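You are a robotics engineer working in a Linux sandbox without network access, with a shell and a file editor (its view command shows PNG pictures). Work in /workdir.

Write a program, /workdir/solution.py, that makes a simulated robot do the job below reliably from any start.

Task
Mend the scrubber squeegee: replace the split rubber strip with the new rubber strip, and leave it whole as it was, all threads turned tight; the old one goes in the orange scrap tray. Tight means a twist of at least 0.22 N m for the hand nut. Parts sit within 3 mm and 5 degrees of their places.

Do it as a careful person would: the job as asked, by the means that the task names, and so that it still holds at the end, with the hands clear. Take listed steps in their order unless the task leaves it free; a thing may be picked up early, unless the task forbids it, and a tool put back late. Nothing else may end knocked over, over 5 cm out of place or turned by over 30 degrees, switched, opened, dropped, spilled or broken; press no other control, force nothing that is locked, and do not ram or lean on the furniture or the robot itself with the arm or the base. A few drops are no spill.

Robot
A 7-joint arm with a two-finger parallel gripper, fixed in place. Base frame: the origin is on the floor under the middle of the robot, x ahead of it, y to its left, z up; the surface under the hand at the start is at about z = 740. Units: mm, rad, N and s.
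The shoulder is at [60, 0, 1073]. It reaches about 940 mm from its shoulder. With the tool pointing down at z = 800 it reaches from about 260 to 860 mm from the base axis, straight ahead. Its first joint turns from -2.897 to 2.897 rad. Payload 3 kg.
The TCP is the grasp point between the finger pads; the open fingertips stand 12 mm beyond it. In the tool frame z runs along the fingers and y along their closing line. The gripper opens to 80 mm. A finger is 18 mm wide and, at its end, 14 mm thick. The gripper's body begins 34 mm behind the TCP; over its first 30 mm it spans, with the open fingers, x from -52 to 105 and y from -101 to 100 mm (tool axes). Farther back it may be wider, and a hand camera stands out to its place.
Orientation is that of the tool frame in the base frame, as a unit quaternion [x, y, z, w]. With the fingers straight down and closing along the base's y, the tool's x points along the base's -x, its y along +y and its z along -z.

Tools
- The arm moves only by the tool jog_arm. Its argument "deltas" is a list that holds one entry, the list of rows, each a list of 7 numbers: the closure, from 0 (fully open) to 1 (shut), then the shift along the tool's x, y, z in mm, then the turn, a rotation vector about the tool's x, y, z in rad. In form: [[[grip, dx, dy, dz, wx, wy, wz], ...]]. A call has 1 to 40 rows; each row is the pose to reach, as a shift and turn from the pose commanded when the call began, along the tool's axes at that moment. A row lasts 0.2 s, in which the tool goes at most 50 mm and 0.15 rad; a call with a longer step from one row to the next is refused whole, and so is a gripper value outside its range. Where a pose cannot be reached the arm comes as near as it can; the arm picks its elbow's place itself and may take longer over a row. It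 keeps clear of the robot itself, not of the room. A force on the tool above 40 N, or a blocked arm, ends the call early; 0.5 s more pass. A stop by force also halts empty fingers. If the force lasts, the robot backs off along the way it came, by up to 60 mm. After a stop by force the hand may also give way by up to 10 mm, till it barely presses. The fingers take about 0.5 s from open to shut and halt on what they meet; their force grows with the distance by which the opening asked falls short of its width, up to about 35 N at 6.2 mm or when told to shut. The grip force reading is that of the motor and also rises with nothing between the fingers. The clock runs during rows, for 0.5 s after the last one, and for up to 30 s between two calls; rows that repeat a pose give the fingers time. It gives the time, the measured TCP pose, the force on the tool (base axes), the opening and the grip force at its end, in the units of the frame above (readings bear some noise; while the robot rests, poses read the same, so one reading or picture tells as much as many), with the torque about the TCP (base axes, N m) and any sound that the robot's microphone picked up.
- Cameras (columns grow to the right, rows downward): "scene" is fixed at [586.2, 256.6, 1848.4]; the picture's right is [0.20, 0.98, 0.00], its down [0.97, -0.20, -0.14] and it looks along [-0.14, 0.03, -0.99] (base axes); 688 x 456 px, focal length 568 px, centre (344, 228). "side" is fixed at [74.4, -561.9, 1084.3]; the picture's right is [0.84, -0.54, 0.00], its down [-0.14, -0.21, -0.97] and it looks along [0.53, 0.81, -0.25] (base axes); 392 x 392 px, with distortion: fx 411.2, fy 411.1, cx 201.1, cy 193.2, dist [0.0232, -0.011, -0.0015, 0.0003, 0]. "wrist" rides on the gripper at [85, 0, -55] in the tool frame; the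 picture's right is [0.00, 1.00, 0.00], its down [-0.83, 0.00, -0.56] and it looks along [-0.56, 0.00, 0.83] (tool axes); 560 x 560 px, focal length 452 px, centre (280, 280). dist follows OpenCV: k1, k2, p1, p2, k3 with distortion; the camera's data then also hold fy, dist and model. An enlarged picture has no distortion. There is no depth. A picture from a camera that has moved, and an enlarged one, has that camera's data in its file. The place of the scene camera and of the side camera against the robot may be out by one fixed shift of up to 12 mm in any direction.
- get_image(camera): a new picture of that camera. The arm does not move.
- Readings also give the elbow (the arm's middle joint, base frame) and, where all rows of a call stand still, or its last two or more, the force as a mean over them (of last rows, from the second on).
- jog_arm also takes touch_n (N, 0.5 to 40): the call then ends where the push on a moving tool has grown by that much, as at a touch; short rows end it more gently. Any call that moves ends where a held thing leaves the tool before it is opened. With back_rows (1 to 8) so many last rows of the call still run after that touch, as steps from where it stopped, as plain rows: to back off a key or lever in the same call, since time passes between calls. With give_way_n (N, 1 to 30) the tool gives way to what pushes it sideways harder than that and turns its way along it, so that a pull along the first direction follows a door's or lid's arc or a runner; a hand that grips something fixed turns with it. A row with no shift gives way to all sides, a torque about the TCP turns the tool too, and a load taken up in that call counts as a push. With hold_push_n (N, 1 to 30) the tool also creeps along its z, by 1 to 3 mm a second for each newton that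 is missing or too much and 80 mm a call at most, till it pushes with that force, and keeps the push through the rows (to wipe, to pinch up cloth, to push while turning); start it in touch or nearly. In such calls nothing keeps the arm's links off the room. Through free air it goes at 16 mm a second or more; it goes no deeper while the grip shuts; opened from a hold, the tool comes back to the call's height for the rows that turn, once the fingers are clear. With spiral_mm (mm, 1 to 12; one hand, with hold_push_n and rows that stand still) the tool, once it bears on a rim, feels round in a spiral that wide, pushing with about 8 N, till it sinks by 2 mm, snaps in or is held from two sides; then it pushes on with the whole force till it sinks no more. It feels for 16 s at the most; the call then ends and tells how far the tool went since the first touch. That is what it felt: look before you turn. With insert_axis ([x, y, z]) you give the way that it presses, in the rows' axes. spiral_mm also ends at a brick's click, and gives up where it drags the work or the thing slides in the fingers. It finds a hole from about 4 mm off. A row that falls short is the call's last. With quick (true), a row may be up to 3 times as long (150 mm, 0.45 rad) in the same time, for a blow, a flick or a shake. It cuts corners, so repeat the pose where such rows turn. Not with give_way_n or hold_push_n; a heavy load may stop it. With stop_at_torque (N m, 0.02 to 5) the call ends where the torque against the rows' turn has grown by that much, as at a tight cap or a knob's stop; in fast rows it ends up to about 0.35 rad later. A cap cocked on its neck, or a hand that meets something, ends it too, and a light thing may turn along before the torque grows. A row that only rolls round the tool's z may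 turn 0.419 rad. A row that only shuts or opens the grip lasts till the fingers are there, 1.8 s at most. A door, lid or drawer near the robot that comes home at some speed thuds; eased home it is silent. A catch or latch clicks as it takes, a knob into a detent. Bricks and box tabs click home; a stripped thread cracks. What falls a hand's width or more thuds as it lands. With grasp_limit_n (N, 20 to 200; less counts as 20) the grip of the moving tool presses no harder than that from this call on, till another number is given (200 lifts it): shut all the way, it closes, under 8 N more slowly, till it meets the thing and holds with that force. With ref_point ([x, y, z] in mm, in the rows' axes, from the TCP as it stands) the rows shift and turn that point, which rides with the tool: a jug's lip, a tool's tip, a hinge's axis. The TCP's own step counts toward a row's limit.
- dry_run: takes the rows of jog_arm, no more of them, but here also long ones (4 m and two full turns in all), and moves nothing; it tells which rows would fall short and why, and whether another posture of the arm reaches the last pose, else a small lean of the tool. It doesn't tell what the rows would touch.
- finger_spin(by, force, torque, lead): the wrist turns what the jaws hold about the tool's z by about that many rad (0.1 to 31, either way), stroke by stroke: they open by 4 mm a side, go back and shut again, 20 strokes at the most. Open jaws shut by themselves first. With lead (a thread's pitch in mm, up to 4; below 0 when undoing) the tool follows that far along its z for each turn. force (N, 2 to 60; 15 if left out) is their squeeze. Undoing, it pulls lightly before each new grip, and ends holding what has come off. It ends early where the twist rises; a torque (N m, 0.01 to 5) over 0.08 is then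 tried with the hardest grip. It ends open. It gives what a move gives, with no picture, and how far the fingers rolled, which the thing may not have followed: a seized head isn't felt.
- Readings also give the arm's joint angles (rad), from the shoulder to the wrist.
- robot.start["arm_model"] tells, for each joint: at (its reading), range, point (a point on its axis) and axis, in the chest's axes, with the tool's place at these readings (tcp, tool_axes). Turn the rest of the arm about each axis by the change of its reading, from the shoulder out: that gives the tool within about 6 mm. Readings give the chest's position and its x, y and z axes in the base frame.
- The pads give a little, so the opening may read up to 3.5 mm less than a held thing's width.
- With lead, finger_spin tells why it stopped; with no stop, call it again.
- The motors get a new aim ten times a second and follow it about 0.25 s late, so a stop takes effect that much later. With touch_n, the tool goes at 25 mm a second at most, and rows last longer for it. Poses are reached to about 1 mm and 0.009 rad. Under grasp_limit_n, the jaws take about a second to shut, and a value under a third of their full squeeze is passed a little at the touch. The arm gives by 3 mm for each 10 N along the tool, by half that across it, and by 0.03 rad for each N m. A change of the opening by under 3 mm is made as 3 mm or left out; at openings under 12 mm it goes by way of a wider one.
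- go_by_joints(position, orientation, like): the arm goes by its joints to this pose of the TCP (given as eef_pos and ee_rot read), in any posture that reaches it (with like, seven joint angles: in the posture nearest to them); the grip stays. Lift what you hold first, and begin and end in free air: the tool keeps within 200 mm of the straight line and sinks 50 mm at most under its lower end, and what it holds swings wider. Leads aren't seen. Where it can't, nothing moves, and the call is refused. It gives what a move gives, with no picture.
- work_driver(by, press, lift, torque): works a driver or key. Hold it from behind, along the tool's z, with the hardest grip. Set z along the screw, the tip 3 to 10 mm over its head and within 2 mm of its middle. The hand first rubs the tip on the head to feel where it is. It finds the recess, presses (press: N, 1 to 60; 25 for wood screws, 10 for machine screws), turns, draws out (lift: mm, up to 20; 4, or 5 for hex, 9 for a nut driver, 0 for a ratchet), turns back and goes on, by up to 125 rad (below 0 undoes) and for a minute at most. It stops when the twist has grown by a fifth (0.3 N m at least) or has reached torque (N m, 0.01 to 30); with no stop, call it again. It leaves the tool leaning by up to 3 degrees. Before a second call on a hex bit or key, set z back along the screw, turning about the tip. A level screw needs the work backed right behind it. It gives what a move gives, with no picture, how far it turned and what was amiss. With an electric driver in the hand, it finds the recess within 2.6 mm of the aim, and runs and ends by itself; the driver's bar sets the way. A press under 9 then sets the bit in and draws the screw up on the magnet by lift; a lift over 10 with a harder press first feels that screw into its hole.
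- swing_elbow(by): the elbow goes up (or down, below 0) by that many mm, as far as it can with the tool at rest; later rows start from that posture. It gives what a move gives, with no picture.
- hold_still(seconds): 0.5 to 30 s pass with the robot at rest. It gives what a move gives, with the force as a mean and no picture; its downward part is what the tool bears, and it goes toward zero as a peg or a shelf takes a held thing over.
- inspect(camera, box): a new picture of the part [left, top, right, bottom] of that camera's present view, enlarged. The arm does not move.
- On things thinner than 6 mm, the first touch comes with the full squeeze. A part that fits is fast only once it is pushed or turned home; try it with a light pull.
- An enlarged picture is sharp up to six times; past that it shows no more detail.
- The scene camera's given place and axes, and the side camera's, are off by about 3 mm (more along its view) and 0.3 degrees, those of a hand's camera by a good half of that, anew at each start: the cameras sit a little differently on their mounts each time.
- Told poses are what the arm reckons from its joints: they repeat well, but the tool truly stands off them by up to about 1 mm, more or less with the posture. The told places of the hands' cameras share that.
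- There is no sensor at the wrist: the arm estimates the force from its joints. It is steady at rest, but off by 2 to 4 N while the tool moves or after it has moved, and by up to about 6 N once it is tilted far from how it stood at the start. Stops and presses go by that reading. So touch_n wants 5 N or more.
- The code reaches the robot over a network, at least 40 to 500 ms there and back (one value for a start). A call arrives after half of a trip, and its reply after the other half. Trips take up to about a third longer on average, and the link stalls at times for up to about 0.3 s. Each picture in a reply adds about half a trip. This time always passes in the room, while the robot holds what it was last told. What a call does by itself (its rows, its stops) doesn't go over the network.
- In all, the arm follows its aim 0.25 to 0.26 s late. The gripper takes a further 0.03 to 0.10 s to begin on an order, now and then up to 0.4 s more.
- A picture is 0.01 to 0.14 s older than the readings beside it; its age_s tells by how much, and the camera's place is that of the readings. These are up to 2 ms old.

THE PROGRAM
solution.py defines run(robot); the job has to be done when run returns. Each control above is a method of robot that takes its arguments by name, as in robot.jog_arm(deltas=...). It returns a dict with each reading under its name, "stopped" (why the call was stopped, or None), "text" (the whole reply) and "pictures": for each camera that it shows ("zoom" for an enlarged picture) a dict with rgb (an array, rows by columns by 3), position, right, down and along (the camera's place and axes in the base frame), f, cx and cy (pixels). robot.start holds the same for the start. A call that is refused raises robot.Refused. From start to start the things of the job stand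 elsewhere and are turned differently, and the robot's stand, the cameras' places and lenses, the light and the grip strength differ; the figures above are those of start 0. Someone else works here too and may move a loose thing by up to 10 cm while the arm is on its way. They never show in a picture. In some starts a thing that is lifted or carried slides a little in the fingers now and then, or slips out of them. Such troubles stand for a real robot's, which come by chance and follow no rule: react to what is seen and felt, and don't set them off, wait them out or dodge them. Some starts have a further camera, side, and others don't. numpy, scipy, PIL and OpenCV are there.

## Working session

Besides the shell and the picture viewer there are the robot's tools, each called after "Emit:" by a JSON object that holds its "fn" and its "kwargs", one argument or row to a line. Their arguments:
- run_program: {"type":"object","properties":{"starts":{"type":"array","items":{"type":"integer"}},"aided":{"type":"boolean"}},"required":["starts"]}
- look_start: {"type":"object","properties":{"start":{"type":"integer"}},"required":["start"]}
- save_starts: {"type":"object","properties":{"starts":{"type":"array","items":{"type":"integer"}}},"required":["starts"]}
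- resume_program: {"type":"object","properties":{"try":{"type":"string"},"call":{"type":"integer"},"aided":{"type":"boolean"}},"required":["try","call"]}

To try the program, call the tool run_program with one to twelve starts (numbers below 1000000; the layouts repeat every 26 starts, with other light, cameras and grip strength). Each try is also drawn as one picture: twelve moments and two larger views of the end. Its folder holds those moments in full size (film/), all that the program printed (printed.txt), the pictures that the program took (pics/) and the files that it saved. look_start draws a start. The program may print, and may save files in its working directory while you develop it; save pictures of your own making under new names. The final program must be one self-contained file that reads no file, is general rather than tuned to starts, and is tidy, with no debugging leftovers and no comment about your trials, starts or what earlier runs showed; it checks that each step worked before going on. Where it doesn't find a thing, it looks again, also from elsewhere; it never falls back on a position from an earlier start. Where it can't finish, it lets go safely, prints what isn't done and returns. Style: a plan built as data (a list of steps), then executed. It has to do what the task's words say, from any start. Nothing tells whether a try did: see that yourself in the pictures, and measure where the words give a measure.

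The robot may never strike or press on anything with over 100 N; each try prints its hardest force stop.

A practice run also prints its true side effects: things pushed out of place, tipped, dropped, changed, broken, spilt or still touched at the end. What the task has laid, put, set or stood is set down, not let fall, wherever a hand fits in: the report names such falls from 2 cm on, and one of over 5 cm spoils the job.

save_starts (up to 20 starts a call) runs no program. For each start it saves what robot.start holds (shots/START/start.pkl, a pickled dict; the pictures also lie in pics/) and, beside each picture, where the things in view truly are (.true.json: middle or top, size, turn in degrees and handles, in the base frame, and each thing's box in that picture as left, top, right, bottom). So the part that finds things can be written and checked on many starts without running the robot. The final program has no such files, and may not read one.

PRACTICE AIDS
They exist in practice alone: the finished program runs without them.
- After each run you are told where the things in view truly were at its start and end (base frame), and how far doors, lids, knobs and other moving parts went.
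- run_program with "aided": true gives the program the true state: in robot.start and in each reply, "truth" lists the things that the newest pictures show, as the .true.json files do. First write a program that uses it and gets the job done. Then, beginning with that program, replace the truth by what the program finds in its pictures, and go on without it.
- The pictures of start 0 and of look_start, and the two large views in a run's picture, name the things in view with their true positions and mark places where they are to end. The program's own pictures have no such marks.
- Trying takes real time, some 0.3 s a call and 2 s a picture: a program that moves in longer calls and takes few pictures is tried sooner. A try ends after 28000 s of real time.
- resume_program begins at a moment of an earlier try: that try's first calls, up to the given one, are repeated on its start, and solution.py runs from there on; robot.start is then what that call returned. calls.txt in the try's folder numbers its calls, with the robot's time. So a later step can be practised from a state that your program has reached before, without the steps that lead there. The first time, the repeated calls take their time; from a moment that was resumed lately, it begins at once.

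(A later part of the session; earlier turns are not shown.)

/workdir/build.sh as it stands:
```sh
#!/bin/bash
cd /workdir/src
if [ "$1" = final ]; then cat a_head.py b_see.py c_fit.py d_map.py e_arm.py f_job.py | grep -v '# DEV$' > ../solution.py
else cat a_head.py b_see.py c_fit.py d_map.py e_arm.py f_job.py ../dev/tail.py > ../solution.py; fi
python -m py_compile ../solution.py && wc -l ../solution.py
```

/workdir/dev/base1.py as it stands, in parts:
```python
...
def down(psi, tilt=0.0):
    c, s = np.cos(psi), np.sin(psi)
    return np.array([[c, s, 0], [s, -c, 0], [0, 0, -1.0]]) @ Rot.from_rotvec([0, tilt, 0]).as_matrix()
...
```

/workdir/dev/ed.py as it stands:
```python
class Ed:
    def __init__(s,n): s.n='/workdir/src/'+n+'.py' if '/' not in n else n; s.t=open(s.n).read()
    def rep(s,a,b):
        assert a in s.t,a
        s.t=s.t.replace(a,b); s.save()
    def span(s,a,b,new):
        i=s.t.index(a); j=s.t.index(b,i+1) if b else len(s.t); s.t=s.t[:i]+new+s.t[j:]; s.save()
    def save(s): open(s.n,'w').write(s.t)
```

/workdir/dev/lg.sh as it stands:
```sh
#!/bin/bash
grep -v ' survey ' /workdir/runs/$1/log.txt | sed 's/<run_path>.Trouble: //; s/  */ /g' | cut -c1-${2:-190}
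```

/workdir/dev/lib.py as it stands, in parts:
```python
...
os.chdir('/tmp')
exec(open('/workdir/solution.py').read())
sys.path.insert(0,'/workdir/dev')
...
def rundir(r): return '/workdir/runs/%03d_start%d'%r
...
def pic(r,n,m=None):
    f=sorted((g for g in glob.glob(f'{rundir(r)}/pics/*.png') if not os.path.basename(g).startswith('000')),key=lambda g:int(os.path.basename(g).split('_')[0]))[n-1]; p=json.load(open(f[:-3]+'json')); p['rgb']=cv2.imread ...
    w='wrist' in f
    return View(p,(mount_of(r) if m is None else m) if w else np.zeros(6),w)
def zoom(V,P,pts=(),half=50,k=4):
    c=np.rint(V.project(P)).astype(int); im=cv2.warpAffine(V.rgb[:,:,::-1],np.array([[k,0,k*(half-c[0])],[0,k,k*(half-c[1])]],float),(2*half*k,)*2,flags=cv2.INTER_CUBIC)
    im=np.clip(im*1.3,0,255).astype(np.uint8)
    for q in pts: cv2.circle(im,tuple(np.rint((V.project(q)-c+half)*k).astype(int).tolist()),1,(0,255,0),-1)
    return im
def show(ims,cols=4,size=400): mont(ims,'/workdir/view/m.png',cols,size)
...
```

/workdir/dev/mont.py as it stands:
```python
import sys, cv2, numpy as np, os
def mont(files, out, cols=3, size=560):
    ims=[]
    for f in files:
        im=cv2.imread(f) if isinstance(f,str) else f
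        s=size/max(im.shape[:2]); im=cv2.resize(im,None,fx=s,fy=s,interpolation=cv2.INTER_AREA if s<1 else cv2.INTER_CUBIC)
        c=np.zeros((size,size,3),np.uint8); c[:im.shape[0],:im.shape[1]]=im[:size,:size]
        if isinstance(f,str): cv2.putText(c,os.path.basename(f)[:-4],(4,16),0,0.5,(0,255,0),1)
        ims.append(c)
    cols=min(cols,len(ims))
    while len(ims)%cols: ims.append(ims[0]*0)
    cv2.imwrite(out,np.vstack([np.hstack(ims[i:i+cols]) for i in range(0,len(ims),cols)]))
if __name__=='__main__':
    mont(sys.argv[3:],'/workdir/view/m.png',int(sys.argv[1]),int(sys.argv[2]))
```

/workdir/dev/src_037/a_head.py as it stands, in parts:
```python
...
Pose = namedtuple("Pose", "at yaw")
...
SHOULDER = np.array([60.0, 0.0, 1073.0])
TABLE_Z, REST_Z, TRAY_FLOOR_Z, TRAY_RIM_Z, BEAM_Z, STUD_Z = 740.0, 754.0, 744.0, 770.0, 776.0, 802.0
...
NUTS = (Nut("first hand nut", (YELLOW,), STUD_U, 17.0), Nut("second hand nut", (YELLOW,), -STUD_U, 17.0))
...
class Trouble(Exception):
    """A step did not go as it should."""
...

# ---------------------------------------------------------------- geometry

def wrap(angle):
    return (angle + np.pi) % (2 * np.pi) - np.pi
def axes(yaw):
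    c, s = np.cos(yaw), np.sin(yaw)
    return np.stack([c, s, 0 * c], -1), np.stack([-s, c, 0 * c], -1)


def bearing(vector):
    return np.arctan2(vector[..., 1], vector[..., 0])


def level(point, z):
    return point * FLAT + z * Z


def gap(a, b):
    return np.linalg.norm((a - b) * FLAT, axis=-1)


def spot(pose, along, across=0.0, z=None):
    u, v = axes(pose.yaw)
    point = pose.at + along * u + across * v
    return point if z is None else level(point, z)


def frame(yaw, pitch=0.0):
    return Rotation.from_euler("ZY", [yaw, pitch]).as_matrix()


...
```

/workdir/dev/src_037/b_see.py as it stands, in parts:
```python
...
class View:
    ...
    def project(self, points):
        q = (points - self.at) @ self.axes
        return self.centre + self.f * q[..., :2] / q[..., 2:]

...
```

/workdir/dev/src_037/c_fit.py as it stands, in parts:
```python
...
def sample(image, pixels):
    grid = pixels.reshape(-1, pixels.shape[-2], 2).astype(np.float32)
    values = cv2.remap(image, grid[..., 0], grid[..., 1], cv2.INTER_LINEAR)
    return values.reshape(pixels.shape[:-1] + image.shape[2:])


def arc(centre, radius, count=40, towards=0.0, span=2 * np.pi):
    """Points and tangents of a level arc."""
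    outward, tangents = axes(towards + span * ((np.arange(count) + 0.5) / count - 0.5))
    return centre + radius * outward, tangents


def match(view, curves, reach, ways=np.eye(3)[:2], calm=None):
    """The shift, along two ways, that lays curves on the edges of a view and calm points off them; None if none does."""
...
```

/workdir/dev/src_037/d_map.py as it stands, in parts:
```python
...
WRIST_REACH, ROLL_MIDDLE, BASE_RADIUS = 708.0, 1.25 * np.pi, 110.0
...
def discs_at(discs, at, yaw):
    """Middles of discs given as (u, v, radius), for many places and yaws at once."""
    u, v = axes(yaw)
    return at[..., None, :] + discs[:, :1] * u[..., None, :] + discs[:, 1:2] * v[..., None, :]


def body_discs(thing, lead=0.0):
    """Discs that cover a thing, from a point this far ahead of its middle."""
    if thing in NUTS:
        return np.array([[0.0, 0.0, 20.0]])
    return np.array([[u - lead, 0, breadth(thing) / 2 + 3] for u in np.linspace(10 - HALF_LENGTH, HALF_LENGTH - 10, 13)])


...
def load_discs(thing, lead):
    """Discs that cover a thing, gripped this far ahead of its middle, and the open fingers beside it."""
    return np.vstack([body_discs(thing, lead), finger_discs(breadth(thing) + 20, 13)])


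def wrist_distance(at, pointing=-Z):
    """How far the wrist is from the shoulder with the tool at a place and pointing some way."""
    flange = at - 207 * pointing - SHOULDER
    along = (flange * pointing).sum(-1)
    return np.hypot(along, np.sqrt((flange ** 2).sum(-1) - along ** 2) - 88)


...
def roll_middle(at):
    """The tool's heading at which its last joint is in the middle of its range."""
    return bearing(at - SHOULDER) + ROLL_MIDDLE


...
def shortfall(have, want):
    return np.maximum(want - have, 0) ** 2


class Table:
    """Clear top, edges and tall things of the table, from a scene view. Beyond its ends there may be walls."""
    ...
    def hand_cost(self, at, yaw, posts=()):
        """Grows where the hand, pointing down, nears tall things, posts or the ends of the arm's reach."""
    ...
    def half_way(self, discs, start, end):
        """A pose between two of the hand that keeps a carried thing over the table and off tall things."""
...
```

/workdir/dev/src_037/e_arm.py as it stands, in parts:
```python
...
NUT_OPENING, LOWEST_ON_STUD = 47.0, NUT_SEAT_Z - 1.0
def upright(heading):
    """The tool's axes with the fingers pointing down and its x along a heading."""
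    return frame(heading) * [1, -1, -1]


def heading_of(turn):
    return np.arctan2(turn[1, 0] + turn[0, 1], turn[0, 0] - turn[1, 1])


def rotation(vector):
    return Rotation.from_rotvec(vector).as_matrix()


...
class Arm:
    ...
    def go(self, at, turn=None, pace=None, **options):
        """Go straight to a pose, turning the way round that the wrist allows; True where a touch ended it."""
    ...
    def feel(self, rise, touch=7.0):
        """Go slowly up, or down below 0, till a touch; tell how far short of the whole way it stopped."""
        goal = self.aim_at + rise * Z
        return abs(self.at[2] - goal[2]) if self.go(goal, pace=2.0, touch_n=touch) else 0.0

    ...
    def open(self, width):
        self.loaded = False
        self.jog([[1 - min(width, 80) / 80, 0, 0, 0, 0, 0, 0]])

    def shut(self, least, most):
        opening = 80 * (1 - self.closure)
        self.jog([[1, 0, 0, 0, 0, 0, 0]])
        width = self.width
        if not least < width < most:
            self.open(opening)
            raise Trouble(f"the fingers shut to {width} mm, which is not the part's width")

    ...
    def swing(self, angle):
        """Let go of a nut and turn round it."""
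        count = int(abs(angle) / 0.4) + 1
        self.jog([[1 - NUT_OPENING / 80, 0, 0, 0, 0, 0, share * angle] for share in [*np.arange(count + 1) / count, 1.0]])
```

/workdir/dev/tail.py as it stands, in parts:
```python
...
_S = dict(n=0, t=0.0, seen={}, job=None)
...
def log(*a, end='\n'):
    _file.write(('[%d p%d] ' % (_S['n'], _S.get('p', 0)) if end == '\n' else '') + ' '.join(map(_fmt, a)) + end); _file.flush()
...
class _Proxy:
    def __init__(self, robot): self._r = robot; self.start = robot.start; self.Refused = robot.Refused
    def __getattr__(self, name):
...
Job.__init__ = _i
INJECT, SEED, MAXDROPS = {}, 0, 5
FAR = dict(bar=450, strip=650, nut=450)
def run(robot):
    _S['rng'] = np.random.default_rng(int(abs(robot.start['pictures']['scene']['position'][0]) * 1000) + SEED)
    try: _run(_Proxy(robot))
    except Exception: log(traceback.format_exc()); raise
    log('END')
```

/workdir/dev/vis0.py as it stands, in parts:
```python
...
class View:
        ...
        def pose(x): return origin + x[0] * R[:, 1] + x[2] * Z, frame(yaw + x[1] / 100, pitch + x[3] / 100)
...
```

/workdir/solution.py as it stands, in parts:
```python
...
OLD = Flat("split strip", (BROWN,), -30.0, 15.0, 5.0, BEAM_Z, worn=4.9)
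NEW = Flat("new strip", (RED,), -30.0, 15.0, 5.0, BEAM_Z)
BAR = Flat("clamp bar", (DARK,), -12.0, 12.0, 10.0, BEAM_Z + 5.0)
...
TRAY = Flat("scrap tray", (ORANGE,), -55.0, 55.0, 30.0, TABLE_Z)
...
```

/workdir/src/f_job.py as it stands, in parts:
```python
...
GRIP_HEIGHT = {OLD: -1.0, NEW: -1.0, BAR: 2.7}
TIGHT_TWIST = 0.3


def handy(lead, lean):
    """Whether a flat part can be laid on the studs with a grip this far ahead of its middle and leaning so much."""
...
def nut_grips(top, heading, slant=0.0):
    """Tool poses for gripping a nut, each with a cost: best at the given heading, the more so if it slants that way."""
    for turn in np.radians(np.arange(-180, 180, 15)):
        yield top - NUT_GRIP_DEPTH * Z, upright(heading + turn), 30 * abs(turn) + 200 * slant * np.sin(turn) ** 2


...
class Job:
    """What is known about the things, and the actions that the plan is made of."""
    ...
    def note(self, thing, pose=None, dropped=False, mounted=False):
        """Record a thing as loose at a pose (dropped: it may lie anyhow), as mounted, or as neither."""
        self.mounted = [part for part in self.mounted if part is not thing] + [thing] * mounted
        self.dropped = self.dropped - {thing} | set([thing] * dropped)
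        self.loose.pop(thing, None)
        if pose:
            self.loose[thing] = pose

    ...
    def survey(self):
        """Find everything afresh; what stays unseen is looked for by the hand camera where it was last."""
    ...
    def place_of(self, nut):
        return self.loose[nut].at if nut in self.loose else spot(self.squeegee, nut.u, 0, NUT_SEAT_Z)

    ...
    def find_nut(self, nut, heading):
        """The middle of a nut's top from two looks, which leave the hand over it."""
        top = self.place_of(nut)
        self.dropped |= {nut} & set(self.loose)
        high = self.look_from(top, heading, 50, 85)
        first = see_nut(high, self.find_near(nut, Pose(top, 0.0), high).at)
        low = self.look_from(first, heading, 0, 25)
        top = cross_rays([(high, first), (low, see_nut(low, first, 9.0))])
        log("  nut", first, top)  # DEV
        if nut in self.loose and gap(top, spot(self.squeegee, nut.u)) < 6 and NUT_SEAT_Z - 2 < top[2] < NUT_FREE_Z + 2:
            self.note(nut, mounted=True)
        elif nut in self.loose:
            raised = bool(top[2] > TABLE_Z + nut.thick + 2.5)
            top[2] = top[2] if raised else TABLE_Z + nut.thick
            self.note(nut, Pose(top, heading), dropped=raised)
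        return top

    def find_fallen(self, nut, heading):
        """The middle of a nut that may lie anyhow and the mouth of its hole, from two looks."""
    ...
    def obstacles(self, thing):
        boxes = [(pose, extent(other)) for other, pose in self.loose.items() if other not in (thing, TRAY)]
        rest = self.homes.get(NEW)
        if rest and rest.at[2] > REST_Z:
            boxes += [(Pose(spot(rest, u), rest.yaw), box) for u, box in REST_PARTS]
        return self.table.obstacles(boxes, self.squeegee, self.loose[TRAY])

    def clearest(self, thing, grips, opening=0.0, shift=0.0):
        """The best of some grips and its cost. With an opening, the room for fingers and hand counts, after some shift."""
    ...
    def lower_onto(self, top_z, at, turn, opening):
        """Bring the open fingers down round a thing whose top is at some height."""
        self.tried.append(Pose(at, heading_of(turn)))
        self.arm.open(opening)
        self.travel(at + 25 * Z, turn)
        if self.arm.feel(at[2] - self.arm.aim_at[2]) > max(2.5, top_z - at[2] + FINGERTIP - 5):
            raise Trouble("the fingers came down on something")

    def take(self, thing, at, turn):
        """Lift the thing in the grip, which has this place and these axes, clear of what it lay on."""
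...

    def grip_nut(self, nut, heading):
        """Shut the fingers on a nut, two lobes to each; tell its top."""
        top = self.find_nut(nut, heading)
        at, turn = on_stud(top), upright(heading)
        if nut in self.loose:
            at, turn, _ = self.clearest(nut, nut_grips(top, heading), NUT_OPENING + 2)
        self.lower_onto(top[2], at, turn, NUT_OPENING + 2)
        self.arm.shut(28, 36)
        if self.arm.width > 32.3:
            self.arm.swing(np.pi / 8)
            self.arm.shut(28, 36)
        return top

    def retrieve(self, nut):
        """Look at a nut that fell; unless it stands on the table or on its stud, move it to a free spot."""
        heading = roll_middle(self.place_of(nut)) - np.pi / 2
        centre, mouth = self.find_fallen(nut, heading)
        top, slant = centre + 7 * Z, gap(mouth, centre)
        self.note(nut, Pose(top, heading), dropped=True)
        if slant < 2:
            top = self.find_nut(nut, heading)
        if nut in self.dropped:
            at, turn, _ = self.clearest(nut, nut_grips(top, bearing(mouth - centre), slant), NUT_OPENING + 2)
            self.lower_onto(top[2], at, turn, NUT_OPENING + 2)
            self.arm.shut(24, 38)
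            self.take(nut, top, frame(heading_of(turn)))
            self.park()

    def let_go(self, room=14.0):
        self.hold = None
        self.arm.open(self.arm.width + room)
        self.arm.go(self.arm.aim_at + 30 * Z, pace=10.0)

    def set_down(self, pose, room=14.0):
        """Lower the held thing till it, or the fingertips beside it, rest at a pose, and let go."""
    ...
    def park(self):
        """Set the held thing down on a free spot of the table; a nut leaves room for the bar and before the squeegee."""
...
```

Emit:
{"fn": "resume_program", "kwargs": {
  "try": "038_start108",
  "call": 292
}}

```text
start 108: the program ran to its end; ended at 782 s after 198 calls; force stops 0; side effects: none; picture: runs/042_start108/film.png
truly, at the start (base frame, mm): scrubber squeegee middle [465.0, 328.0, 771.0], turned -106.0 degrees; new rubber strip middle [462.0, 553.0, 756.0], turned 162.0 degrees; clamp bar middle [452.0, 332.0, 786.0], turned -106.0 degrees; hand nut middle [479.0, 428.0, 799.0], turned -106.0 degrees; hand nut middle [425.0, 236.0, 799.0], turned -106.0 degrees; split rubber strip middle [445.0, 334.0, 778.0], turned -106.0 degrees; orange scrap tray top [556.0, -94.0, 744.0], turned -75.0 degrees; scrap tray middle [556.0, -94.0, 755.0], turned -75.0 degrees
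truly, at the end (base frame, mm): scrubber squeegee middle [462.0, 326.0, 771.0], turned -105.0 degrees; new rubber strip middle [443.0, 332.0, 778.0], turned -105.0 degrees; clamp bar middle [449.0, 330.0, 786.0], turned -105.0 degrees; hand nut middle [579.0, 295.0, 748.0], turned 72.0 degrees; hand nut middle [418.0, 31.0, 748.0], turned -157.0 degrees; split rubber strip middle [555.0, -93.0, 746.0], turned -164.0 degrees; orange scrap tray top [556.0, -94.0, 744.0], turned -75.0 degrees; scrap tray middle [556.0, -94.0, 755.0], turned -75.0 degrees; squeegee leaflet middle [772.0, 267.0, 873.0], turned -86.0 degrees
{'at': [-0.148, -0.60231, -0.01012, 2.67192, -0.01344, 1.0725, -0.15533], 'range': [[-2.86234, 2.86234], [-1.72788, 1.72788], [-2.86234, 2.86234], [0.10472, 3.03687], [-2.86234, 2.86234], [-0.57596, 3.12414], [-3.64774, 2.07694]], 'point': [[60.0, 0.0, 0.0], [60.0, 0.0, 0.0], [-117.1, 26.4, 260.4], [-50.0, 15.5, 307.1], [322.2, -42.5, 195.9], [322.2, -42.5, 195.9], [409.1, -56.2, 88.8]], 'axis': [[0.0, 0.0, 1.0], [0.1474, 0.9891, 0.0], [-0.5604, 0.0835, 0.824], [0.1557, 0.9878, 0.0057], [0.8679, -0.134, -0.4784], [0.1493, 0.9888, -0.0061], [-0.0014, -0.0059, -1.0]], 'slides': [False, False, False, False, False, False, False], 'tcp': [408.9, -56.8, -11.2], 'tool_axes': [[-1.0, -0.0054, 0.0014], [-0.0054, 1.0, -0.0059], [-0.0014, -0.0059, -1.0]]}
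{'stopped': 'None', 'text': 'every row is in reach', 'every row is in reach': '', 'pictures': '{}'}
{'stopped': 'None', 'text': "would fall short: row 5, 6, 7 (row 5: the arm would meet the robot's body; short by 0.0 mm and 0.628 rad; no clear posture reaches the last pose from here; it does with the tool turned by [-0.227, 0.07, -0.122] rad about the base axes)", 'would fall short': "row 5, 6, 7 (row 5: the arm would meet the robot's body; short by 0.0 mm and 0.628 rad; no clear posture reaches the last pose from here; it does with the tool turned by [-0.227, 0.07, -0.122] rad about the base axes)", 'pictures': '{}'}
280  21 21 21 235 157 157 157 155 158 160 158
340  21 21 21 21 21 21 21 21 21 21 167
420  21 21 21 21 21 21 21 21 21 21 21
500  21 21 21 21 21 21 21 21 21 21 21
600  21 21 21 21 21 21 21 21 21 21 21
700  21 21 143 143 143 143 21 21 21 21 21
```

```bash
cd /workdir/src; PYTHONPATH=../dev python - <<'E'
from ed import Ed
d=Ed('d_map')
d.rep('''DRAGS = ''','''LEANING_HAND = np.array([[100, 0, 35], [50, 0, 35], *([u, v, 45] for u in (10, -45) for v in (-62, 0, 62)), [-100, 0, 60], [-160, 0, 60]], float)
DRAGS = ''')
d.span('    def free_spot(','    def half_way(','''    def best_spot(self, source, cost_of):
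        """The place and heading for the hand over the clear top that cost least, with the way there from a source."""
        grid = 12.0 * np.mgrid[-45:46, -30:26].reshape(2, -1).T
        places = level(self.pose.at + grid @ np.array(axes(self.pose.yaw)), TABLE_Z + 15)
        places = places[self.room(self.clear, np.zeros((1, 3)), places, np.zeros(len(places))) > 20]
        best = (np.inf, None)
        for turn in np.radians(np.arange(-180, 180, 10)):
            cost = cost_of(places, np.full(len(places), source.yaw + turn)) + gap(places, source.at) + 60 * abs(turn)
            if len(cost) and cost.min() < best[0]:
                best = (cost.min(), Pose(places[cost.argmin()], source.yaw + turn))
        Table.last = best[0]  # DEV
        if best[0] > 6000:
            raise Trouble("there is no free spot on the table")
        return best[1]

    def free_spot(self, thing, lead, source, posts, taken=()):
        """The best pose of the hand for setting a thing down: clear of the squeegee and of the table's edge."""
        discs, (berth, verge) = load_discs(thing, lead), (55, 75) if thing in NUTS else (100, 50)

        def cost_of(places, yaws):
            room = self.room(self.clear, discs, places, yaws)
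            for point in taken:
                room = np.minimum(room, (gap(discs_at(discs, places, yaws), point) - discs[:, 2] - 25).min(-1))
            headroom = np.minimum(self.room(self.headroom, discs, places, yaws),
                                  self.room(self.headroom, discs, (places + source.at) / 2, (yaws + source.yaw) / 2))
            return (np.where(room < 0, np.inf, 4 * shortfall(room, 12)) + shortfall(headroom, 20)
                    + self.hand_cost(places, yaws, posts) + 0.5 * shortfall(WRIST_REACH - wrist_distance(places), 45)
                    + 0.2 * shortfall(self.room(self.top, discs, places, yaws), verge)
                    + 0.06 * shortfall(self.room(self.berth, discs[:-2], places, yaws), berth))

        return self.best_spot(source, cost_of)

    def tipping_spot(self, field, source):
        """The best pose of the hand for tipping a nut over, with room for it to lean both ways."""
        def cost_of(places, yaws):
            rooms = [self.room(distances, LEANING_HAND, places, yaws) for distances in (field, self.headroom)]
            return (2 * shortfall(rooms[0], 12) + shortfall(rooms[1], 25) + self.hand_cost(places, yaws)
                    + 2 * shortfall(self.room(self.clear, body_discs(NUTS[0]), places, yaws), 30)
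                    + shortfall(140 - np.abs(gap(places, SHOULDER) - 490), 0))

        return self.best_spot(source, cost_of)

''')
c=Ed('c_fit')
c.rep('''def blob_near(''','''def shows_boss(view, top):
    """Whether the round boss of a nut's underside shows round the middle of its top."""
    shift = match(view, [arc(top, 11.5, 60)], 5.0)
    return shift is not None and np.linalg.norm(shift) < 1.2


def blob_near(''')
E
cd ..; ./build.sh; cat > dev/t41.py <<'E'
exec(open('/workdir/dev/lib.py').read())
import re
def looks(r):
    for l in open(rundir(r)+'/log.txt'):
        m=re.match(r'\[\d+ p(\d+)\]\s+nut \[(.*?)\] \[(.*?)\]',l)
        if m: yield int(m[1]),np.array(m[3].split(),float)
def score(V,top,R):
    s=match(V,[arc(top,R,60)],5.0); return match.last+(np.linalg.norm(s) if s is not None else 9,)
r=(38,108)
for n,top in list(looks(r))[:8]:
    print(n,top,*[np.array(score(pic(r,k),top,R)) for k in (n-1,n) for R in (11.0,11.5,12.0)])
E
python dev/t41.py
```

```text
1619 ../solution.py
14 [423.38 237.08 808.5 ] [0.51 3.41 9.  ] [0.52 2.63 9.  ] [0.45 1.94 9.  ] [0.43 3.15 9.  ] [0.4  2.61 9.  ] [0.38 2.15 9.  ]
22 [476.18 428.54 808.43] [0.47 3.33 9.  ] [0.44 2.44 9.  ] [0.42 1.91 9.  ] [0.37 2.76 9.  ] [0.41 2.6  9.  ] [0.35 2.03 9.  ]
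64 [442.18  85.55 757.15] [0.51 3.06 9.  ] [0.45 2.16 9.  ] [0.4  1.71 9.  ] [0.37 2.85 9.  ] [0.36 2.41 9.  ] [0.4  2.45 9.  ]
71 [417.28  31.85 757.64] [0.55 1.75 9.  ] [0.68 2.09 9.  ] [0.92 2.73 9.  ] [0.4  1.62 9.  ] [0.5  2.04 9.  ] [0.65 2.65 9.  ]
73 [417.29  31.93 757.75] [0.57 1.71 9.  ] [0.72 2.14 9.  ] [0.94 2.67 9.  ] [0.42 1.69 9.  ] [0.49 2.   9.  ] [0.61 2.56 9.  ]
86 [419.82 232.6  808.06] [0.53 1.77 9.  ] [0.63 2.03 9.  ] [0.95 2.84 9.  ] [0.5  2.07 9.  ] [0.6  2.46 9.  ] [0.75 3.05 9.  ]
89 [420.18 231.49 809.29] [0.55 1.82 9.  ] [0.7  2.17 9.  ] [0.89 2.62 9.  ] [0.51 2.06 9.  ] [0.65 2.69 9.  ] [0.76 3.14 9.  ]
94 [420.13 230.3  809.26] [0.55 1.84 9.  ] [0.69 2.17 9.  ] [0.89 2.66 9.  ] [0.49 1.98 9.  ] [0.64 2.56 9.  ] [0.76 3.06 9.  ]
```

```bash
cd /workdir; cat > dev/t41.py <<'E'
exec(open('/workdir/dev/lib.py').read())
import re
def looks(r):
    for l in open(rundir(r)+'/log.txt'):
        m=re.match(r'\[\d+ p(\d+)\]\s+nut \[(.*?)\] \[(.*?)\]',l)
        if m: yield int(m[1]),np.array(m[3].split(),float)
def prof(V,top):
    soft=cv2.GaussianBlur(np.log(V.rgb+4),(0,0),0.8)
    out=[]
    for R in np.arange(9.5,14.1,0.5):
        a,b=(sample(soft,V.project(arc(top,R+d,60)[0])[None])[0] for d in (-0.5,0.5))
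        out.append(np.median(np.linalg.norm(a-b,axis=-1)))
    return np.array(out)
if __name__=='__main__':
  r=(38,108)
  for n,top in list(looks(r))[:6]:
    print(n,prof(pic(r,n-1),top),prof(pic(r,n),top))
E
python dev/t41.py; grep -l "dropped nut" runs/0[23]*/log.txt | tr '\n' ' '
```

```text
14 [0.06 0.05 0.06 0.04 0.06 0.06 0.05 0.04 0.08 0.07] [0.04 0.05 0.04 0.06 0.04 0.05 0.05 0.05 0.05 0.06]
22 [0.06 0.05 0.05 0.05 0.05 0.05 0.06 0.05 0.05 0.08] [0.04 0.04 0.05 0.06 0.04 0.06 0.05 0.05 0.04 0.07]
64 [0.04 0.04 0.05 0.06 0.03 0.04 0.05 0.06 0.07 0.07] [0.04 0.05 0.07 0.06 0.06 0.05 0.05 0.05 0.05 0.07]
71 [0.05 0.06 0.07 0.11 0.3  0.45 0.27 0.31 0.2  0.28] [0.07 0.05 0.07 0.09 0.27 0.5  0.52 0.22 0.25 0.27]
73 [0.04 0.03 0.06 0.12 0.38 0.51 0.28 0.3  0.2  0.23] [0.05 0.06 0.06 0.08 0.28 0.59 0.45 0.26 0.24 0.3 ]
86 [0.06 0.06 0.06 0.1  0.25 0.39 0.33 0.19 0.16 0.25] [0.04 0.04 0.03 0.06 0.15 0.52 0.48 0.29 0.28 0.27]
runs/022_start10/log.txt runs/022_start11/log.txt runs/022_start12/log.txt runs/022_start13/log.txt runs/022_start14/log.txt runs/022_start2/log.txt runs/023_start10/log.txt runs/023_start11/log.txt runs/023_start12/log.txt runs/023_start13/log.txt runs/023_start14/log.txt runs/023_start2/log.txt runs/024_start11/log.txt runs/024_start16/log.txt runs/024_start17/log.txt runs/024_start18/log.txt runs/024_start19/log.txt runs/026_start19/log.txt runs/027_start28/log.txt runs/027_start36/log.txt runs/027_start37/log.txt runs/035_start31/log.txt runs/036_start105/log.txt runs/037_start32/log.txt runs/038_start101/log.txt runs/038_start107/log.txt runs/038_start108/log.txt 
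```

```bash
cd /workdir/src; PYTHONPATH=../dev python - <<'E'
from ed import Ed
c=Ed('c_fit')
c.span('def shows_boss(','def blob_near(','''def shows_boss(view, top):
    """Whether the rim of the round boss on a nut's underside shows round the middle of its top."""
    soft = cv2.GaussianBlur(np.log(view.rgb + 4), (0, 0), 0.8)
    rings = sample(soft, view.project(np.array([arc(top, radius, 60)[0] for radius in (9.5, 10.5, 11.5, 12.5)])))
    plain, _, rim = np.median(np.linalg.norm(np.diff(rings, axis=0), axis=-1), axis=1)
    shows_boss.last = (plain, rim)  # DEV
    return rim > 0.06 + 2 * plain


''')
E
cd ..; ./build.sh; cat > dev/t42.py <<'E'
exec(open('/workdir/dev/t41.py').read().split("if __name__")[0])
res=[]
for d in sorted(glob.glob('/workdir/runs/02[2-7]_*')+glob.glob('/workdir/runs/038_*')):
    r=tuple(int(x) for x in os.path.basename(d).split('_start'))
    try:
      for n,top in looks(r):
        V=pic(r,n)
        if not V.on_hand: continue
        b=shows_boss(V,top); res.append((*shows_boss.last,b,r,n,top[2]))
    except Exception as e: print(r,e)
print(len(res)); res.sort(key=lambda x:-(x[1]-2*x[0]))
for x in res[:32]: print('%.2f %.2f'%x[:2],*x[2:])
E
python dev/t42.py
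```

```text
1622 ../solution.py
(25, 17) [Errno 2] No such file or directory: '/workdir/runs/025_start17/log.txt'
294
0.06 0.59 True (38, 108) 73 757.75
0.04 0.55 True (38, 108) 99 809.26
0.03 0.54 True (38, 108) 89 809.29
0.03 0.53 True (38, 108) 109 809.7
0.04 0.55 True (38, 108) 119 810.12
0.03 0.52 True (38, 108) 104 809.63
0.04 0.52 True (38, 108) 86 808.06
0.07 0.58 True (24, 19) 31 757.52
0.04 0.50 True (38, 108) 94 809.26
0.04 0.48 True (38, 108) 114 809.52
0.05 0.50 True (38, 108) 71 757.64
0.04 0.09 False (23, 10) 116 757.47
0.02 0.03 False (38, 112) 24 808.05
0.02 0.03 False (27, 29) 22 808.37
0.02 0.02 False (38, 107) 70 756.4
0.02 0.02 False (38, 109) 14 807.48
0.02 0.02 False (26, 21) 79 755.57
0.02 0.02 False (38, 109) 92 807.62
0.03 0.04 False (24, 16) 124 756.29
0.02 0.02 False (27, 29) 99 807.39
0.02 0.02 False (23, 2) 14 808.02
0.02 0.03 False (27, 37) 64 757.03
0.02 0.03 False (27, 32) 64 757.52
0.04 0.07 False (27, 33) 22 807.67
0.04 0.06 False (27, 36) 98 807.79
0.03 0.04 False (24, 17) 150 755.72
0.02 0.02 False (38, 109) 22 807.73
0.02 0.02 False (23, 14) 95 757.07
0.02 0.03 False (23, 14) 106 807.75
0.02 0.02 False (38, 109) 79 756.57
0.02 0.03 False (38, 100) 83 757.6
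0.03 0.03 False (24, 16) 14 808.21
```

```bash
cd /workdir/src; PYTHONPATH=../dev python - <<'E'
from ed import Ed
c=Ed('c_fit'); c.rep("rim > 0.06 + 2 * plain","rim > 0.1 + 2 * plain")
a=Ed('a_head')
a.rep('''

# ---------------------------------------------------------------- geometry''','''

class Flipped(Trouble):
    """A nut stands upside down."""


# ---------------------------------------------------------------- geometry''')
f=Ed('f_job')
f.rep('''        if nut in self.loose and gap(top, spot(self.squeegee, nut.u)) < 6''','''        if shows_boss(low, top):
            self.note(nut, Pose(top, heading), dropped=True)
            raise Flipped(f"the {nut.name} is upside down")
        if nut in self.loose and gap(top, spot(self.squeegee, nut.u)) < 6''')
f.span('    def retrieve(','    def let_go(','''    def tip_over(self, pose):
        """Tip a nut on the table a quarter turn ahead: grip it with the hand leaning one way, set it down leaning the other."""
        arm, at = self.arm, spot(pose, -3, 0, TABLE_Z + 16)
        before, after = (upright(pose.yaw) @ rotation([0, pitch, 0]) for pitch in TIPPING_PITCHES)
        self.lower_onto(pose.at[2], at, before, NUT_OPENING + 2)
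        arm.shut(28, 36)
        arm.go(at + 22 * Z)
        arm.go(at + 22 * Z, after)
        arm.feel(-25, touch=6)
        log("  tipped", arm.at, arm.width)  # DEV
        self.let_go()

    def retrieve(self, nut):
        """Bring a nut that fell to stand upright, on a free spot unless it does so on the table or on its stud."""
        for _ in range(4):
            heading = roll_middle(self.place_of(nut)) - np.pi / 2
            centre, mouth = self.find_fallen(nut, heading)
            top, slant, tips = centre + 7 * Z, gap(mouth, centre), 0
            self.note(nut, Pose(top, heading), dropped=True)
            if slant < 2:
                try:
                    top = self.find_nut(nut, heading)
                except Flipped:
                    top, tips = self.loose[nut].at, 2
            if nut not in self.dropped:
                return
            at, turn, _ = self.clearest(nut, nut_grips(top, bearing(mouth - centre), slant), NUT_OPENING + 2)
            self.lower_onto(top[2], at, turn, NUT_OPENING + 2)
            self.grip_lobes(24, 38)
            self.take(nut, top, frame(heading_of(self.arm.axes)))
            if not tips:
                return self.park()
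            free = self.table.tipping_spot(self.obstacles(nut), Pose(at, heading_of(turn)))
            log("  tipping spot", free.at, np.degrees(free.yaw), (free.at - self.squeegee.at) @ frame(self.squeegee.yaw), Table.last)  # DEV
            self.set_down(Pose(level(free.at, TABLE_Z + nut.thick), free.yaw))
            self.dropped.add(nut)
            for _ in range(TIPS or tips):
                self.tip_over(self.loose[nut])
            self.survey()
        raise Trouble(f"the {nut.name} does not come to stand upright")

''')
f.rep('''        self.arm.shut(28, 36)
        if self.arm.width > 32.3:
            self.arm.swing(np.pi / 8)
            self.arm.shut(28, 36)
        return top
''','''        self.grip_lobes(28, 36)
        return top
''')
f.rep('''    def grip_nut(self, nut, heading):
        """Shut the fingers on a nut, two lobes to each; tell its top."""''','''    def grip_lobes(self, least, most):
        """Shut the fingers on a nut, two lobes to each."""
        self.arm.shut(least, most)
        if self.arm.width > 32.3:
            self.arm.swing(np.pi / 8)
            self.arm.shut(least, most)

    def grip_nut(self, nut, heading):
        """Find a nut that stands upright and grip it; tell its top."""''')
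f.rep('''TIGHT_TWIST = 0.3
''','''TIGHT_TWIST = 0.3
TIPPING_PITCHES = np.radians([52, -25])
TIPS = 1  # DEV
''')
E
cd ..; cat >> dev/tail.py <<'E'
E
cat > dev/resume.py <<'E'

def _resume(job):
    job.mount = np.array(MOUNT) / [1, 1, 1, 1e3, 1e3, 1e3]
E
grep ' mount \|survey' runs/038_start108/log.txt | sed -n '1,5p' | cut -c1-200;  grep 'p67' runs/038_start108/log.txt | cut -c1-200
```

```text
[2 p1]   survey new strip [462.19 563.84 759. ] -197.83 0.95
[2 p1]   survey scrap tray [559.1 -70.09 770. ] -165.17 0.95
[2 p1]   survey squeegee [456.2 350.74 740. ] -105.65 0.85
[24 p11]   mount [ 0.42 2.38 5.72 -3.8 -1.7 3.81] [[423.14 237.18 808.46] [475.73 429.98 808.41]] 199.85 [[ -6.07 -17.27 0.46] [ -7.44 -17.04 0.41]]
[28 p12]   survey new strip [455.36 547.14 759. ] -197.72 0.95
[292 p67]   survey second hand nut [575.8 297.33 757. ] -175.65 0.88
[292 p67]   unseen first hand nut [473.25 90.45 757. ] 144.11 0.50
[292 p67]   survey first hand nut [415.24 32.45 757. ] 144.11 0.90
[292 p67]   survey squeegee [447.11 331.54 740. ] -104.98 0.86
```

```bash
cd /workdir; rm dev/resume.py; python - <<'E'
t=open('dev/tail.py').read()
t=t.replace("INJECT, SEED, MAXDROPS =","""_fh = Job.free_hand
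_states = open('states.txt', 'w')
def _f(self):
    _fh(self)
    P = lambda d: {k.name: (v.at.tolist(), float(v.yaw)) for k, v in d.items()}
    if self.squeegee: _states.write(repr(dict(n=_S['n'], step=_S.get('step'), mount=self.mount.tolist(), shift=self.scene_shift.tolist(), mounted=[k.name for k in self.mounted], loose=P(self.loose), homes=P(self.homes), dropped=[k.name for k in self.dropped], sq=(self.squeegee.at.tolist(), float(self.squeegee.yaw)))) + '\\n'); _states.flush()
Job.free_hand = _f
_co = carry_out
def carry_out(job, step):
    _S['step'] = step.name
    if RESUME and not _S.get('resumed'):
        if step.name != RESUME['step']: return True
        _S['resumed'] = True; _S['n'] = RESUME['n']; N = {k.name: k for k in (OLD, NEW, BAR, TRAY, *NUTS)}; P = lambda d: {N[k]: Pose(np.array(v[0]), v[1]) for k, v in d.items()}
        job.mount, job.scene_shift, job.mounted, job.loose, job.homes = np.array(RESUME['mount']), np.array(RESUME['shift']), [N[k] for k in RESUME['mounted']], P(RESUME['loose']), P(RESUME['homes'])
        job.dropped, job.squeegee, job.table = {N[k] for k in RESUME['dropped']}, Pose(np.array(RESUME['sq'][0]), RESUME['sq'][1]), 0
        log('  mount', job.mount * [1, 1, 1, 1e3, 1e3, 1e3])
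    if STOP_AT and step.name.startswith(STOP_AT): return False
    return _co(job, step)
RESUME = None
STOP_AT = None
INJECT, SEED, MAXDROPS =""")
t=t.replace("int(abs(robot.start['pictures']['scene']['position'][0]) * 1000) + SEED","int(abs(robot.start['eef_pos'][0] + robot.start['joint angles'][1]) * 1000) + SEED")
open('dev/tail.py','w').write(t)
E
cat > dev/res.sh <<'E'
#!/bin/bash
# res.sh RUN call [stop-at-step]: build a solution that resumes from the saved state
cd /workdir; ./build.sh >/dev/null
python - "$1" "$2" "$3" <<'P'
import sys
run,n,stop=sys.argv[1:]
L=[eval(l) for l in open(f'/workdir/runs/{run}/states.txt')]
s=[x for x in L if x['n']==int(n)]
if not s: print([(x['n'],x['step'][:22]) for x in L]); sys.exit()
t=open('/workdir/solution.py').read().replace('RESUME = None','RESUME = '+repr(s[-1])).replace('STOP_AT = None','STOP_AT = '+repr(stop or None))
open('/workdir/solution.py','w').write(t); print('resume',run,n,s[-1]['step'])
P
E
chmod +x dev/res.sh; ./build.sh; sed -i 's/^STOP_AT = None/STOP_AT = "screw the second"/' solution.py
```

```text
1681 ../solution.py
```

Emit:
{"fn": "run_program", "kwargs": {
  "starts": [108],
  "aided": true
}}

```text
start 108: the program ran to its end; ended at 646 s after 394 calls; force stops 0; side effects: none; picture: runs/043_start108/film.png
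truly, at the start (base frame, mm): scrubber squeegee middle [465.0, 328.0, 771.0], turned -106.0 degrees; new rubber strip middle [462.0, 553.0, 756.0], turned 162.0 degrees; clamp bar middle [452.0, 332.0, 786.0], turned -106.0 degrees; hand nut middle [479.0, 428.0, 799.0], turned -106.0 degrees; hand nut middle [425.0, 236.0, 799.0], turned -106.0 degrees; split rubber strip middle [445.0, 334.0, 778.0], turned -106.0 degrees; orange scrap tray top [556.0, -94.0, 744.0], turned -75.0 degrees; scrap tray middle [556.0, -94.0, 755.0], turned -75.0 degrees
truly, at the end (base frame, mm): scrubber squeegee middle [461.0, 320.0, 771.0], turned -107.0 degrees; new rubber strip middle [440.0, 325.0, 778.0], turned -106.0 degrees; clamp bar middle [447.0, 323.0, 786.0], turned -106.0 degrees; hand nut middle [579.0, 294.0, 748.0], turned -107.0 degrees; hand nut middle [418.0, 228.0, 799.0], turned -117.0 degrees; split rubber strip middle [556.0, -95.0, 746.0], turned -165.0 degrees; orange scrap tray top [556.0, -95.0, 744.0], turned -75.0 degrees; strip rest middle [460.0, 551.0, 747.0], turned 162.0 degrees; squeegee leaflet middle [771.0, 266.0, 873.0], turned -86.0 degrees; scrap tray middle [556.0, -95.0, 755.0], turned -75.0 degrees
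lay the new strip on the studs: the new strip has tipped in the fingers
Not done: screw the second hand nut on tight; stand clear
```

```bash
cd /workdir; python - <<'E'
L=[eval(l) for l in open('runs/043_start108/states.txt')]
s=[x for x in L if x['step'].startswith('screw the first')][0]
s['n']=288; s['dropped']=['first hand nut']; s['mount']=[0.42,2.38,5.72,-3.8e-3,-1.7e-3,3.81e-3]; s['shift']=[-6.75,-17.15,0]
print(s); open('runs/038_start108/states.txt','w').write(repr(s)+'\n')
E
dev/res.sh 038_start108 288 "screw the second"
```

```text
{'n': 288, 'step': 'screw the first hand nut on tight', 'mount': [0.42, 2.38, 5.72, -0.0038, -0.0017, 0.00381], 'shift': [-6.75, -17.15, 0], 'mounted': ['new strip', 'clamp bar'], 'loose': {'scrap tray': ([556.9951982416165, -93.40401740342331, 770.0], -2.882796326794897), 'first hand nut': ([560.9676042232311, 200.91108715773717, 757.0], -3.414796326794897), 'second hand nut': ([576.5487087573292, 296.3848798252244, 757.0], -3.065730476396031)}, 'homes': {'clamp bar': ([341.00273932536015, 352.10911079531957, 750.0], -1.8217868166104485), 'first hand nut': ([564.3959738573368, 202.0274570121949, 757.0], -3.414796326794897), 'second hand nut': ([580.4614147037779, 297.6851614011244, 757.0], -3.065730476396031), 'split strip': ([558.6586597050323, -99.68755907669413, 749.0], -2.882796326794897), 'new strip': ([454.7935549118302, 545.5903682156536, 759.3503946114001], 2.82397091746615)}, 'dropped': ['first hand nut'], 'sq': ([447.3126712030883, 330.5536189650197, 740.0], -1.833144066643189)}
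resume 038_start108 288 screw the first hand nut on tight
```

Emit:
{"fn": "resume_program", "kwargs": {
  "try": "038_start108",
  "call": 288,
  "aided": true
}}

```text
start 108: the program crashed; ended at 477 s after 2 calls; force stops 1, the hardest at 40 N; side effects: none; picture: runs/044_start108/film.png
truly, at the start (base frame, mm): scrubber squeegee middle [465.0, 328.0, 771.0], turned -106.0 degrees; new rubber strip middle [462.0, 553.0, 756.0], turned 162.0 degrees; clamp bar middle [452.0, 332.0, 786.0], turned -106.0 degrees; hand nut middle [479.0, 428.0, 799.0], turned -106.0 degrees; hand nut middle [425.0, 236.0, 799.0], turned -106.0 degrees; split rubber strip middle [445.0, 334.0, 778.0], turned -106.0 degrees; orange scrap tray top [556.0, -94.0, 744.0], turned -75.0 degrees; scrap tray middle [556.0, -94.0, 755.0], turned -75.0 degrees
truly, at the end (base frame, mm): scrubber squeegee middle [462.0, 326.0, 771.0], turned -105.0 degrees; new rubber strip middle [443.0, 332.0, 778.0], turned -105.0 degrees; clamp bar middle [449.0, 330.0, 786.0], turned -105.0 degrees; hand nut middle [579.0, 295.0, 748.0], turned 72.0 degrees; hand nut middle [418.0, 31.0, 748.0], turned -157.0 degrees; split rubber strip middle [555.0, -93.0, 746.0], turned -164.0 degrees; orange scrap tray top [556.0, -94.0, 744.0], turned -75.0 degrees; scrap tray middle [556.0, -94.0, 755.0], turned -75.0 degrees
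Traceback (most recent call last):
  File "solution.py", line 1679, in run
    try: _run(_Proxy(robot))
         ~~~~^^^^^^^^^^^^^^^
  File "solution.py", line 1586, in run
    if not carry_out(job, step):
           ~~~~~~~~~^^^^^^^^^^^
  File "solution.py", line 1672, in carry_out
    return _co(job, step)
  File "solution.py", line 1573, in carry_out
    job.survey()
    ~~~~~~~~~~^^
  File "solution.py", line 870, in survey
    for view in self.scenes():
                ~~~~~~~~~~~^^
  File "solution.py", line 862, in scenes
    for lookout in self.lookouts()[:4]:
                   ~~~~~~~~~~~~~^^
  File "solution.py", line 842, in lookouts
    view = View(self.robot.start["pictures"]["scene"])
                ~~~~~~~~~~~~~~~~~~~~~~~~~~~~^^^^^^^^^
KeyError: 'scene'
```

```bash
cd /workdir; python - <<'E'
t=open('dev/tail.py').read()
t=t.replace("self.start = robot.start; self.Refused = robot.Refused","""self.start = robot.start; self.Refused = robot.Refused; RESUME and self._pic()
    def _pic(self): self.start = dict(self.start, pictures=self._r.get_image(camera='scene')['pictures']); RESUME['n'] += 1""")
open('dev/tail.py','w').write(t)
E
dev/res.sh 038_start108 288 "screw the second"
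```

```text
resume 038_start108 288 screw the first hand nut on tight
```

Emit:
{"fn": "resume_program", "kwargs": {
  "try": "038_start108",
  "call": 288,
  "aided": true
}}

```text
start 108: the program ran to its end; ended at 722 s after 176 calls; force stops 0; side effects: none; picture: runs/045_start108/film.png
truly, at the start (base frame, mm): scrubber squeegee middle [465.0, 328.0, 771.0], turned -106.0 degrees; new rubber strip middle [462.0, 553.0, 756.0], turned 162.0 degrees; clamp bar middle [452.0, 332.0, 786.0], turned -106.0 degrees; hand nut middle [479.0, 428.0, 799.0], turned -106.0 degrees; hand nut middle [425.0, 236.0, 799.0], turned -106.0 degrees; split rubber strip middle [445.0, 334.0, 778.0], turned -106.0 degrees; orange scrap tray top [556.0, -94.0, 744.0], turned -75.0 degrees; scrap tray middle [556.0, -94.0, 755.0], turned -75.0 degrees
truly, at the end (base frame, mm): scrubber squeegee middle [462.0, 326.0, 771.0], turned -105.0 degrees; new rubber strip middle [443.0, 332.0, 778.0], turned -105.0 degrees; clamp bar middle [449.0, 330.0, 786.0], turned -105.0 degrees; hand nut middle [579.0, 295.0, 748.0], turned 72.0 degrees; hand nut middle [444.0, 50.0, 756.0], turned 105.0 degrees; split rubber strip middle [555.0, -93.0, 746.0], turned -164.0 degrees; orange scrap tray top [556.0, -94.0, 744.0], turned -75.0 degrees; scrap tray middle [556.0, -94.0, 755.0], turned -75.0 degrees; squeegee leaflet middle [771.0, 266.0, 873.0], turned -86.0 degrees
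screw the first hand nut on tight: the fingers shut to 16.9 mm, which is not the part's width
screw the first hand nut on tight: the nut is not where it should be
screw the first hand nut on tight: the fingers shut to 16.6 mm, which is not the part's width
screw the first hand nut on tight: the nut is not where it should be
screw the first hand nut on tight: the nut is not where it should be
screw the first hand nut on tight: the nut is not where it should be
screw the first hand nut on tight: the nut is not where it should be
screw the first hand nut on tight: the nut is not where it should be
screw the first hand nut on tight: the nut is not where it should be
screw the first hand nut on tight: the nut is not where it should be
Not done: screw the first hand nut on tight; screw the second hand nut on tight; stand clear
```

```bash
cd /workdir; dev/lg.sh 045_start108 170 | sed -n '9,50p'
```

```text
[289 p0] mount [ 0.42 2.38 5.72 -3.8 -1.7 3.81]
[290 p0] T hand nut [ 418. 31. 748. -157. 180.]
[293 p1] unseen first hand nut [588.09 216.16 757. ] -195.65 0.50
[293 p1] unseen first hand nut [700.27 305.19 757. ] -195.65 0.50
[298 p3] dropped nut [417.78 30.78 747.3 ] [-0.72 0.39 11.27]
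[300 p4] near first hand nut [418.78 28.78 754.3 ] 0.00 0.85
[302 p5] nut [417.74 31. 754.3 ] [417.51 31.59 756.87]
[309 p5] T in hand hand nut [ -0.98 -1.31 4.11 180. ]
[310 p6] held first hand nut [-0.24 0.1 -4.64] [-0.16 0.2 -0. ]
[310 p6] tipping spot [501.85 69.19 755. ] -8.37 [240. 120. 15.] 374.05
[312 p6] T in hand hand nut [ 2.03 -1.5 4.3 180. ]
[313 p6] T in hand hand nut [ 1.55 2.11 4.09 180. ]
[315 p7] held first hand nut [-0.24 0.1 -4.6 ] [-0.16 0.2 -0. ]
[317 p7] set down short 0.45
[318 p7] T hand nut [503. 66. 748. 67. 180.]
[321 p7] elbow [186.31 -70.26 258.9 ] [-0.43 0.43 0.57 2.63 -2.69 0.84 -0.34]
[324 p7] T hand nut [504. 65. 770. 62. 179.]
[325 p7] elbow [ 199.88 -144.34 213.7 ] [-0.7 0.66 0.78 2.24 -0.45 0.92 -2.56]
[325 p7] T hand nut [494. 68. 770. 76. 103.]
[326 p7] KEY out of reach, approached as far as the arm can row 1
[326 p7] elbow raised -144.34 [-0.29 0.5 0.39 2.25 -0.12 0.85 -2.8 ] [ 0.49 0.43 -0.17] clock: 533.2 eef_pos: [499.2, 70.1, 778.0] ee_rot: [0.974, -0.073, -0.215, -0.014]
[327 p7] T hand nut [495. 68. 758. 76. 103.]
[327 p7] tipped [499.1 70.3 766. ] 30.90
[328 p7] T hand nut [498. 70. 756. 81. 90.]
[338 p10] dropped nut [497.8 70.69 754.97] [ 2. -3.41 -15.15]
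[343 p10] T hand nut [501. 62. 756. 121. 90.]
[344 p10] TROUBLE the fingers shut to 16.9 mm, which is not the part's width < carry_out screw_on_nut retrieve grip_lobes shut match [0.96 6.08]
[348 p11] unseen first hand nut [500.09 65.33 761.97] 144.05 0.78
[353 p13] dropped nut [499.89 64.18 757.95] [ 3.38 2.81 -0.28]
[359 p13] T in hand hand nut [-0.29 -2.95 5.4 90. ]
[360 p14] held first hand nut [-0.31 1.37 7.82] [ 0.15 -0.07 -0. ]
[360 p14] park [444.58 46.54 755. ] -195.03 [276. 72. 15.] 61.09
[363 p14] T in hand hand nut [-2.74 -2.51 5.08 90. ]
[364 p15] held first hand nut [-0.31 1.29 7.88] [ 0.15 -0.07 -0. ]
[366 p15] set down short -3.81
[367 p15] T hand nut [446. 42. 756. 68. 90.]
[370 p16] near first hand nut [449.87 42.46 757. ] 0.00 0.76
[370 p16] TROUBLE <run_path>.Unseen: the nut is not where it should be < carry_out screw_on_nut grip_nut find_nut see_nut match [0.41 2.23]
[379 p19] dropped nut [446.48 42.3 755.31] [ 2.44 -3.27 -16.94]
[386 p19] T hand nut [444. 51. 756. 105. 90.]
[387 p19] TROUBLE the fingers shut to 16.6 mm, which is not the part's width < carry_out screw_on_nut retrieve grip_lobes shut match [0.41 2.23]
[396 p22] dropped nut [443.9 50.86 756.71] [0. 0. 0.]
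```

```bash
cd /workdir; cat > dev/t43.py <<'E'
exec(open('/workdir/dev/lib.py').read())
r=(45,108); ims=[]
fs=sorted(glob.glob(rundir(r)+'/pics/*.png')); print([os.path.basename(f) for f in fs][:6])
for n,P in [(10,[498,70,756]),(11,[498,70,756]),(13,[501,62,756]),(14,[501,62,756]),(19,[446,42,756]),(20,[446,42,756]),(22,[444,51,756]),(23,[444,51,756])]:
    V=pic(r,n); ims.append(zoom(V,np.array(P,float),half=80,k=3))
show(ims,4,380)
E
python dev/t43.py
```

```text
['335_scene.png', '339_scene.png', '342_wrist.png', '344_wrist.png', '346_wrist.png', '348_wrist.png']
```

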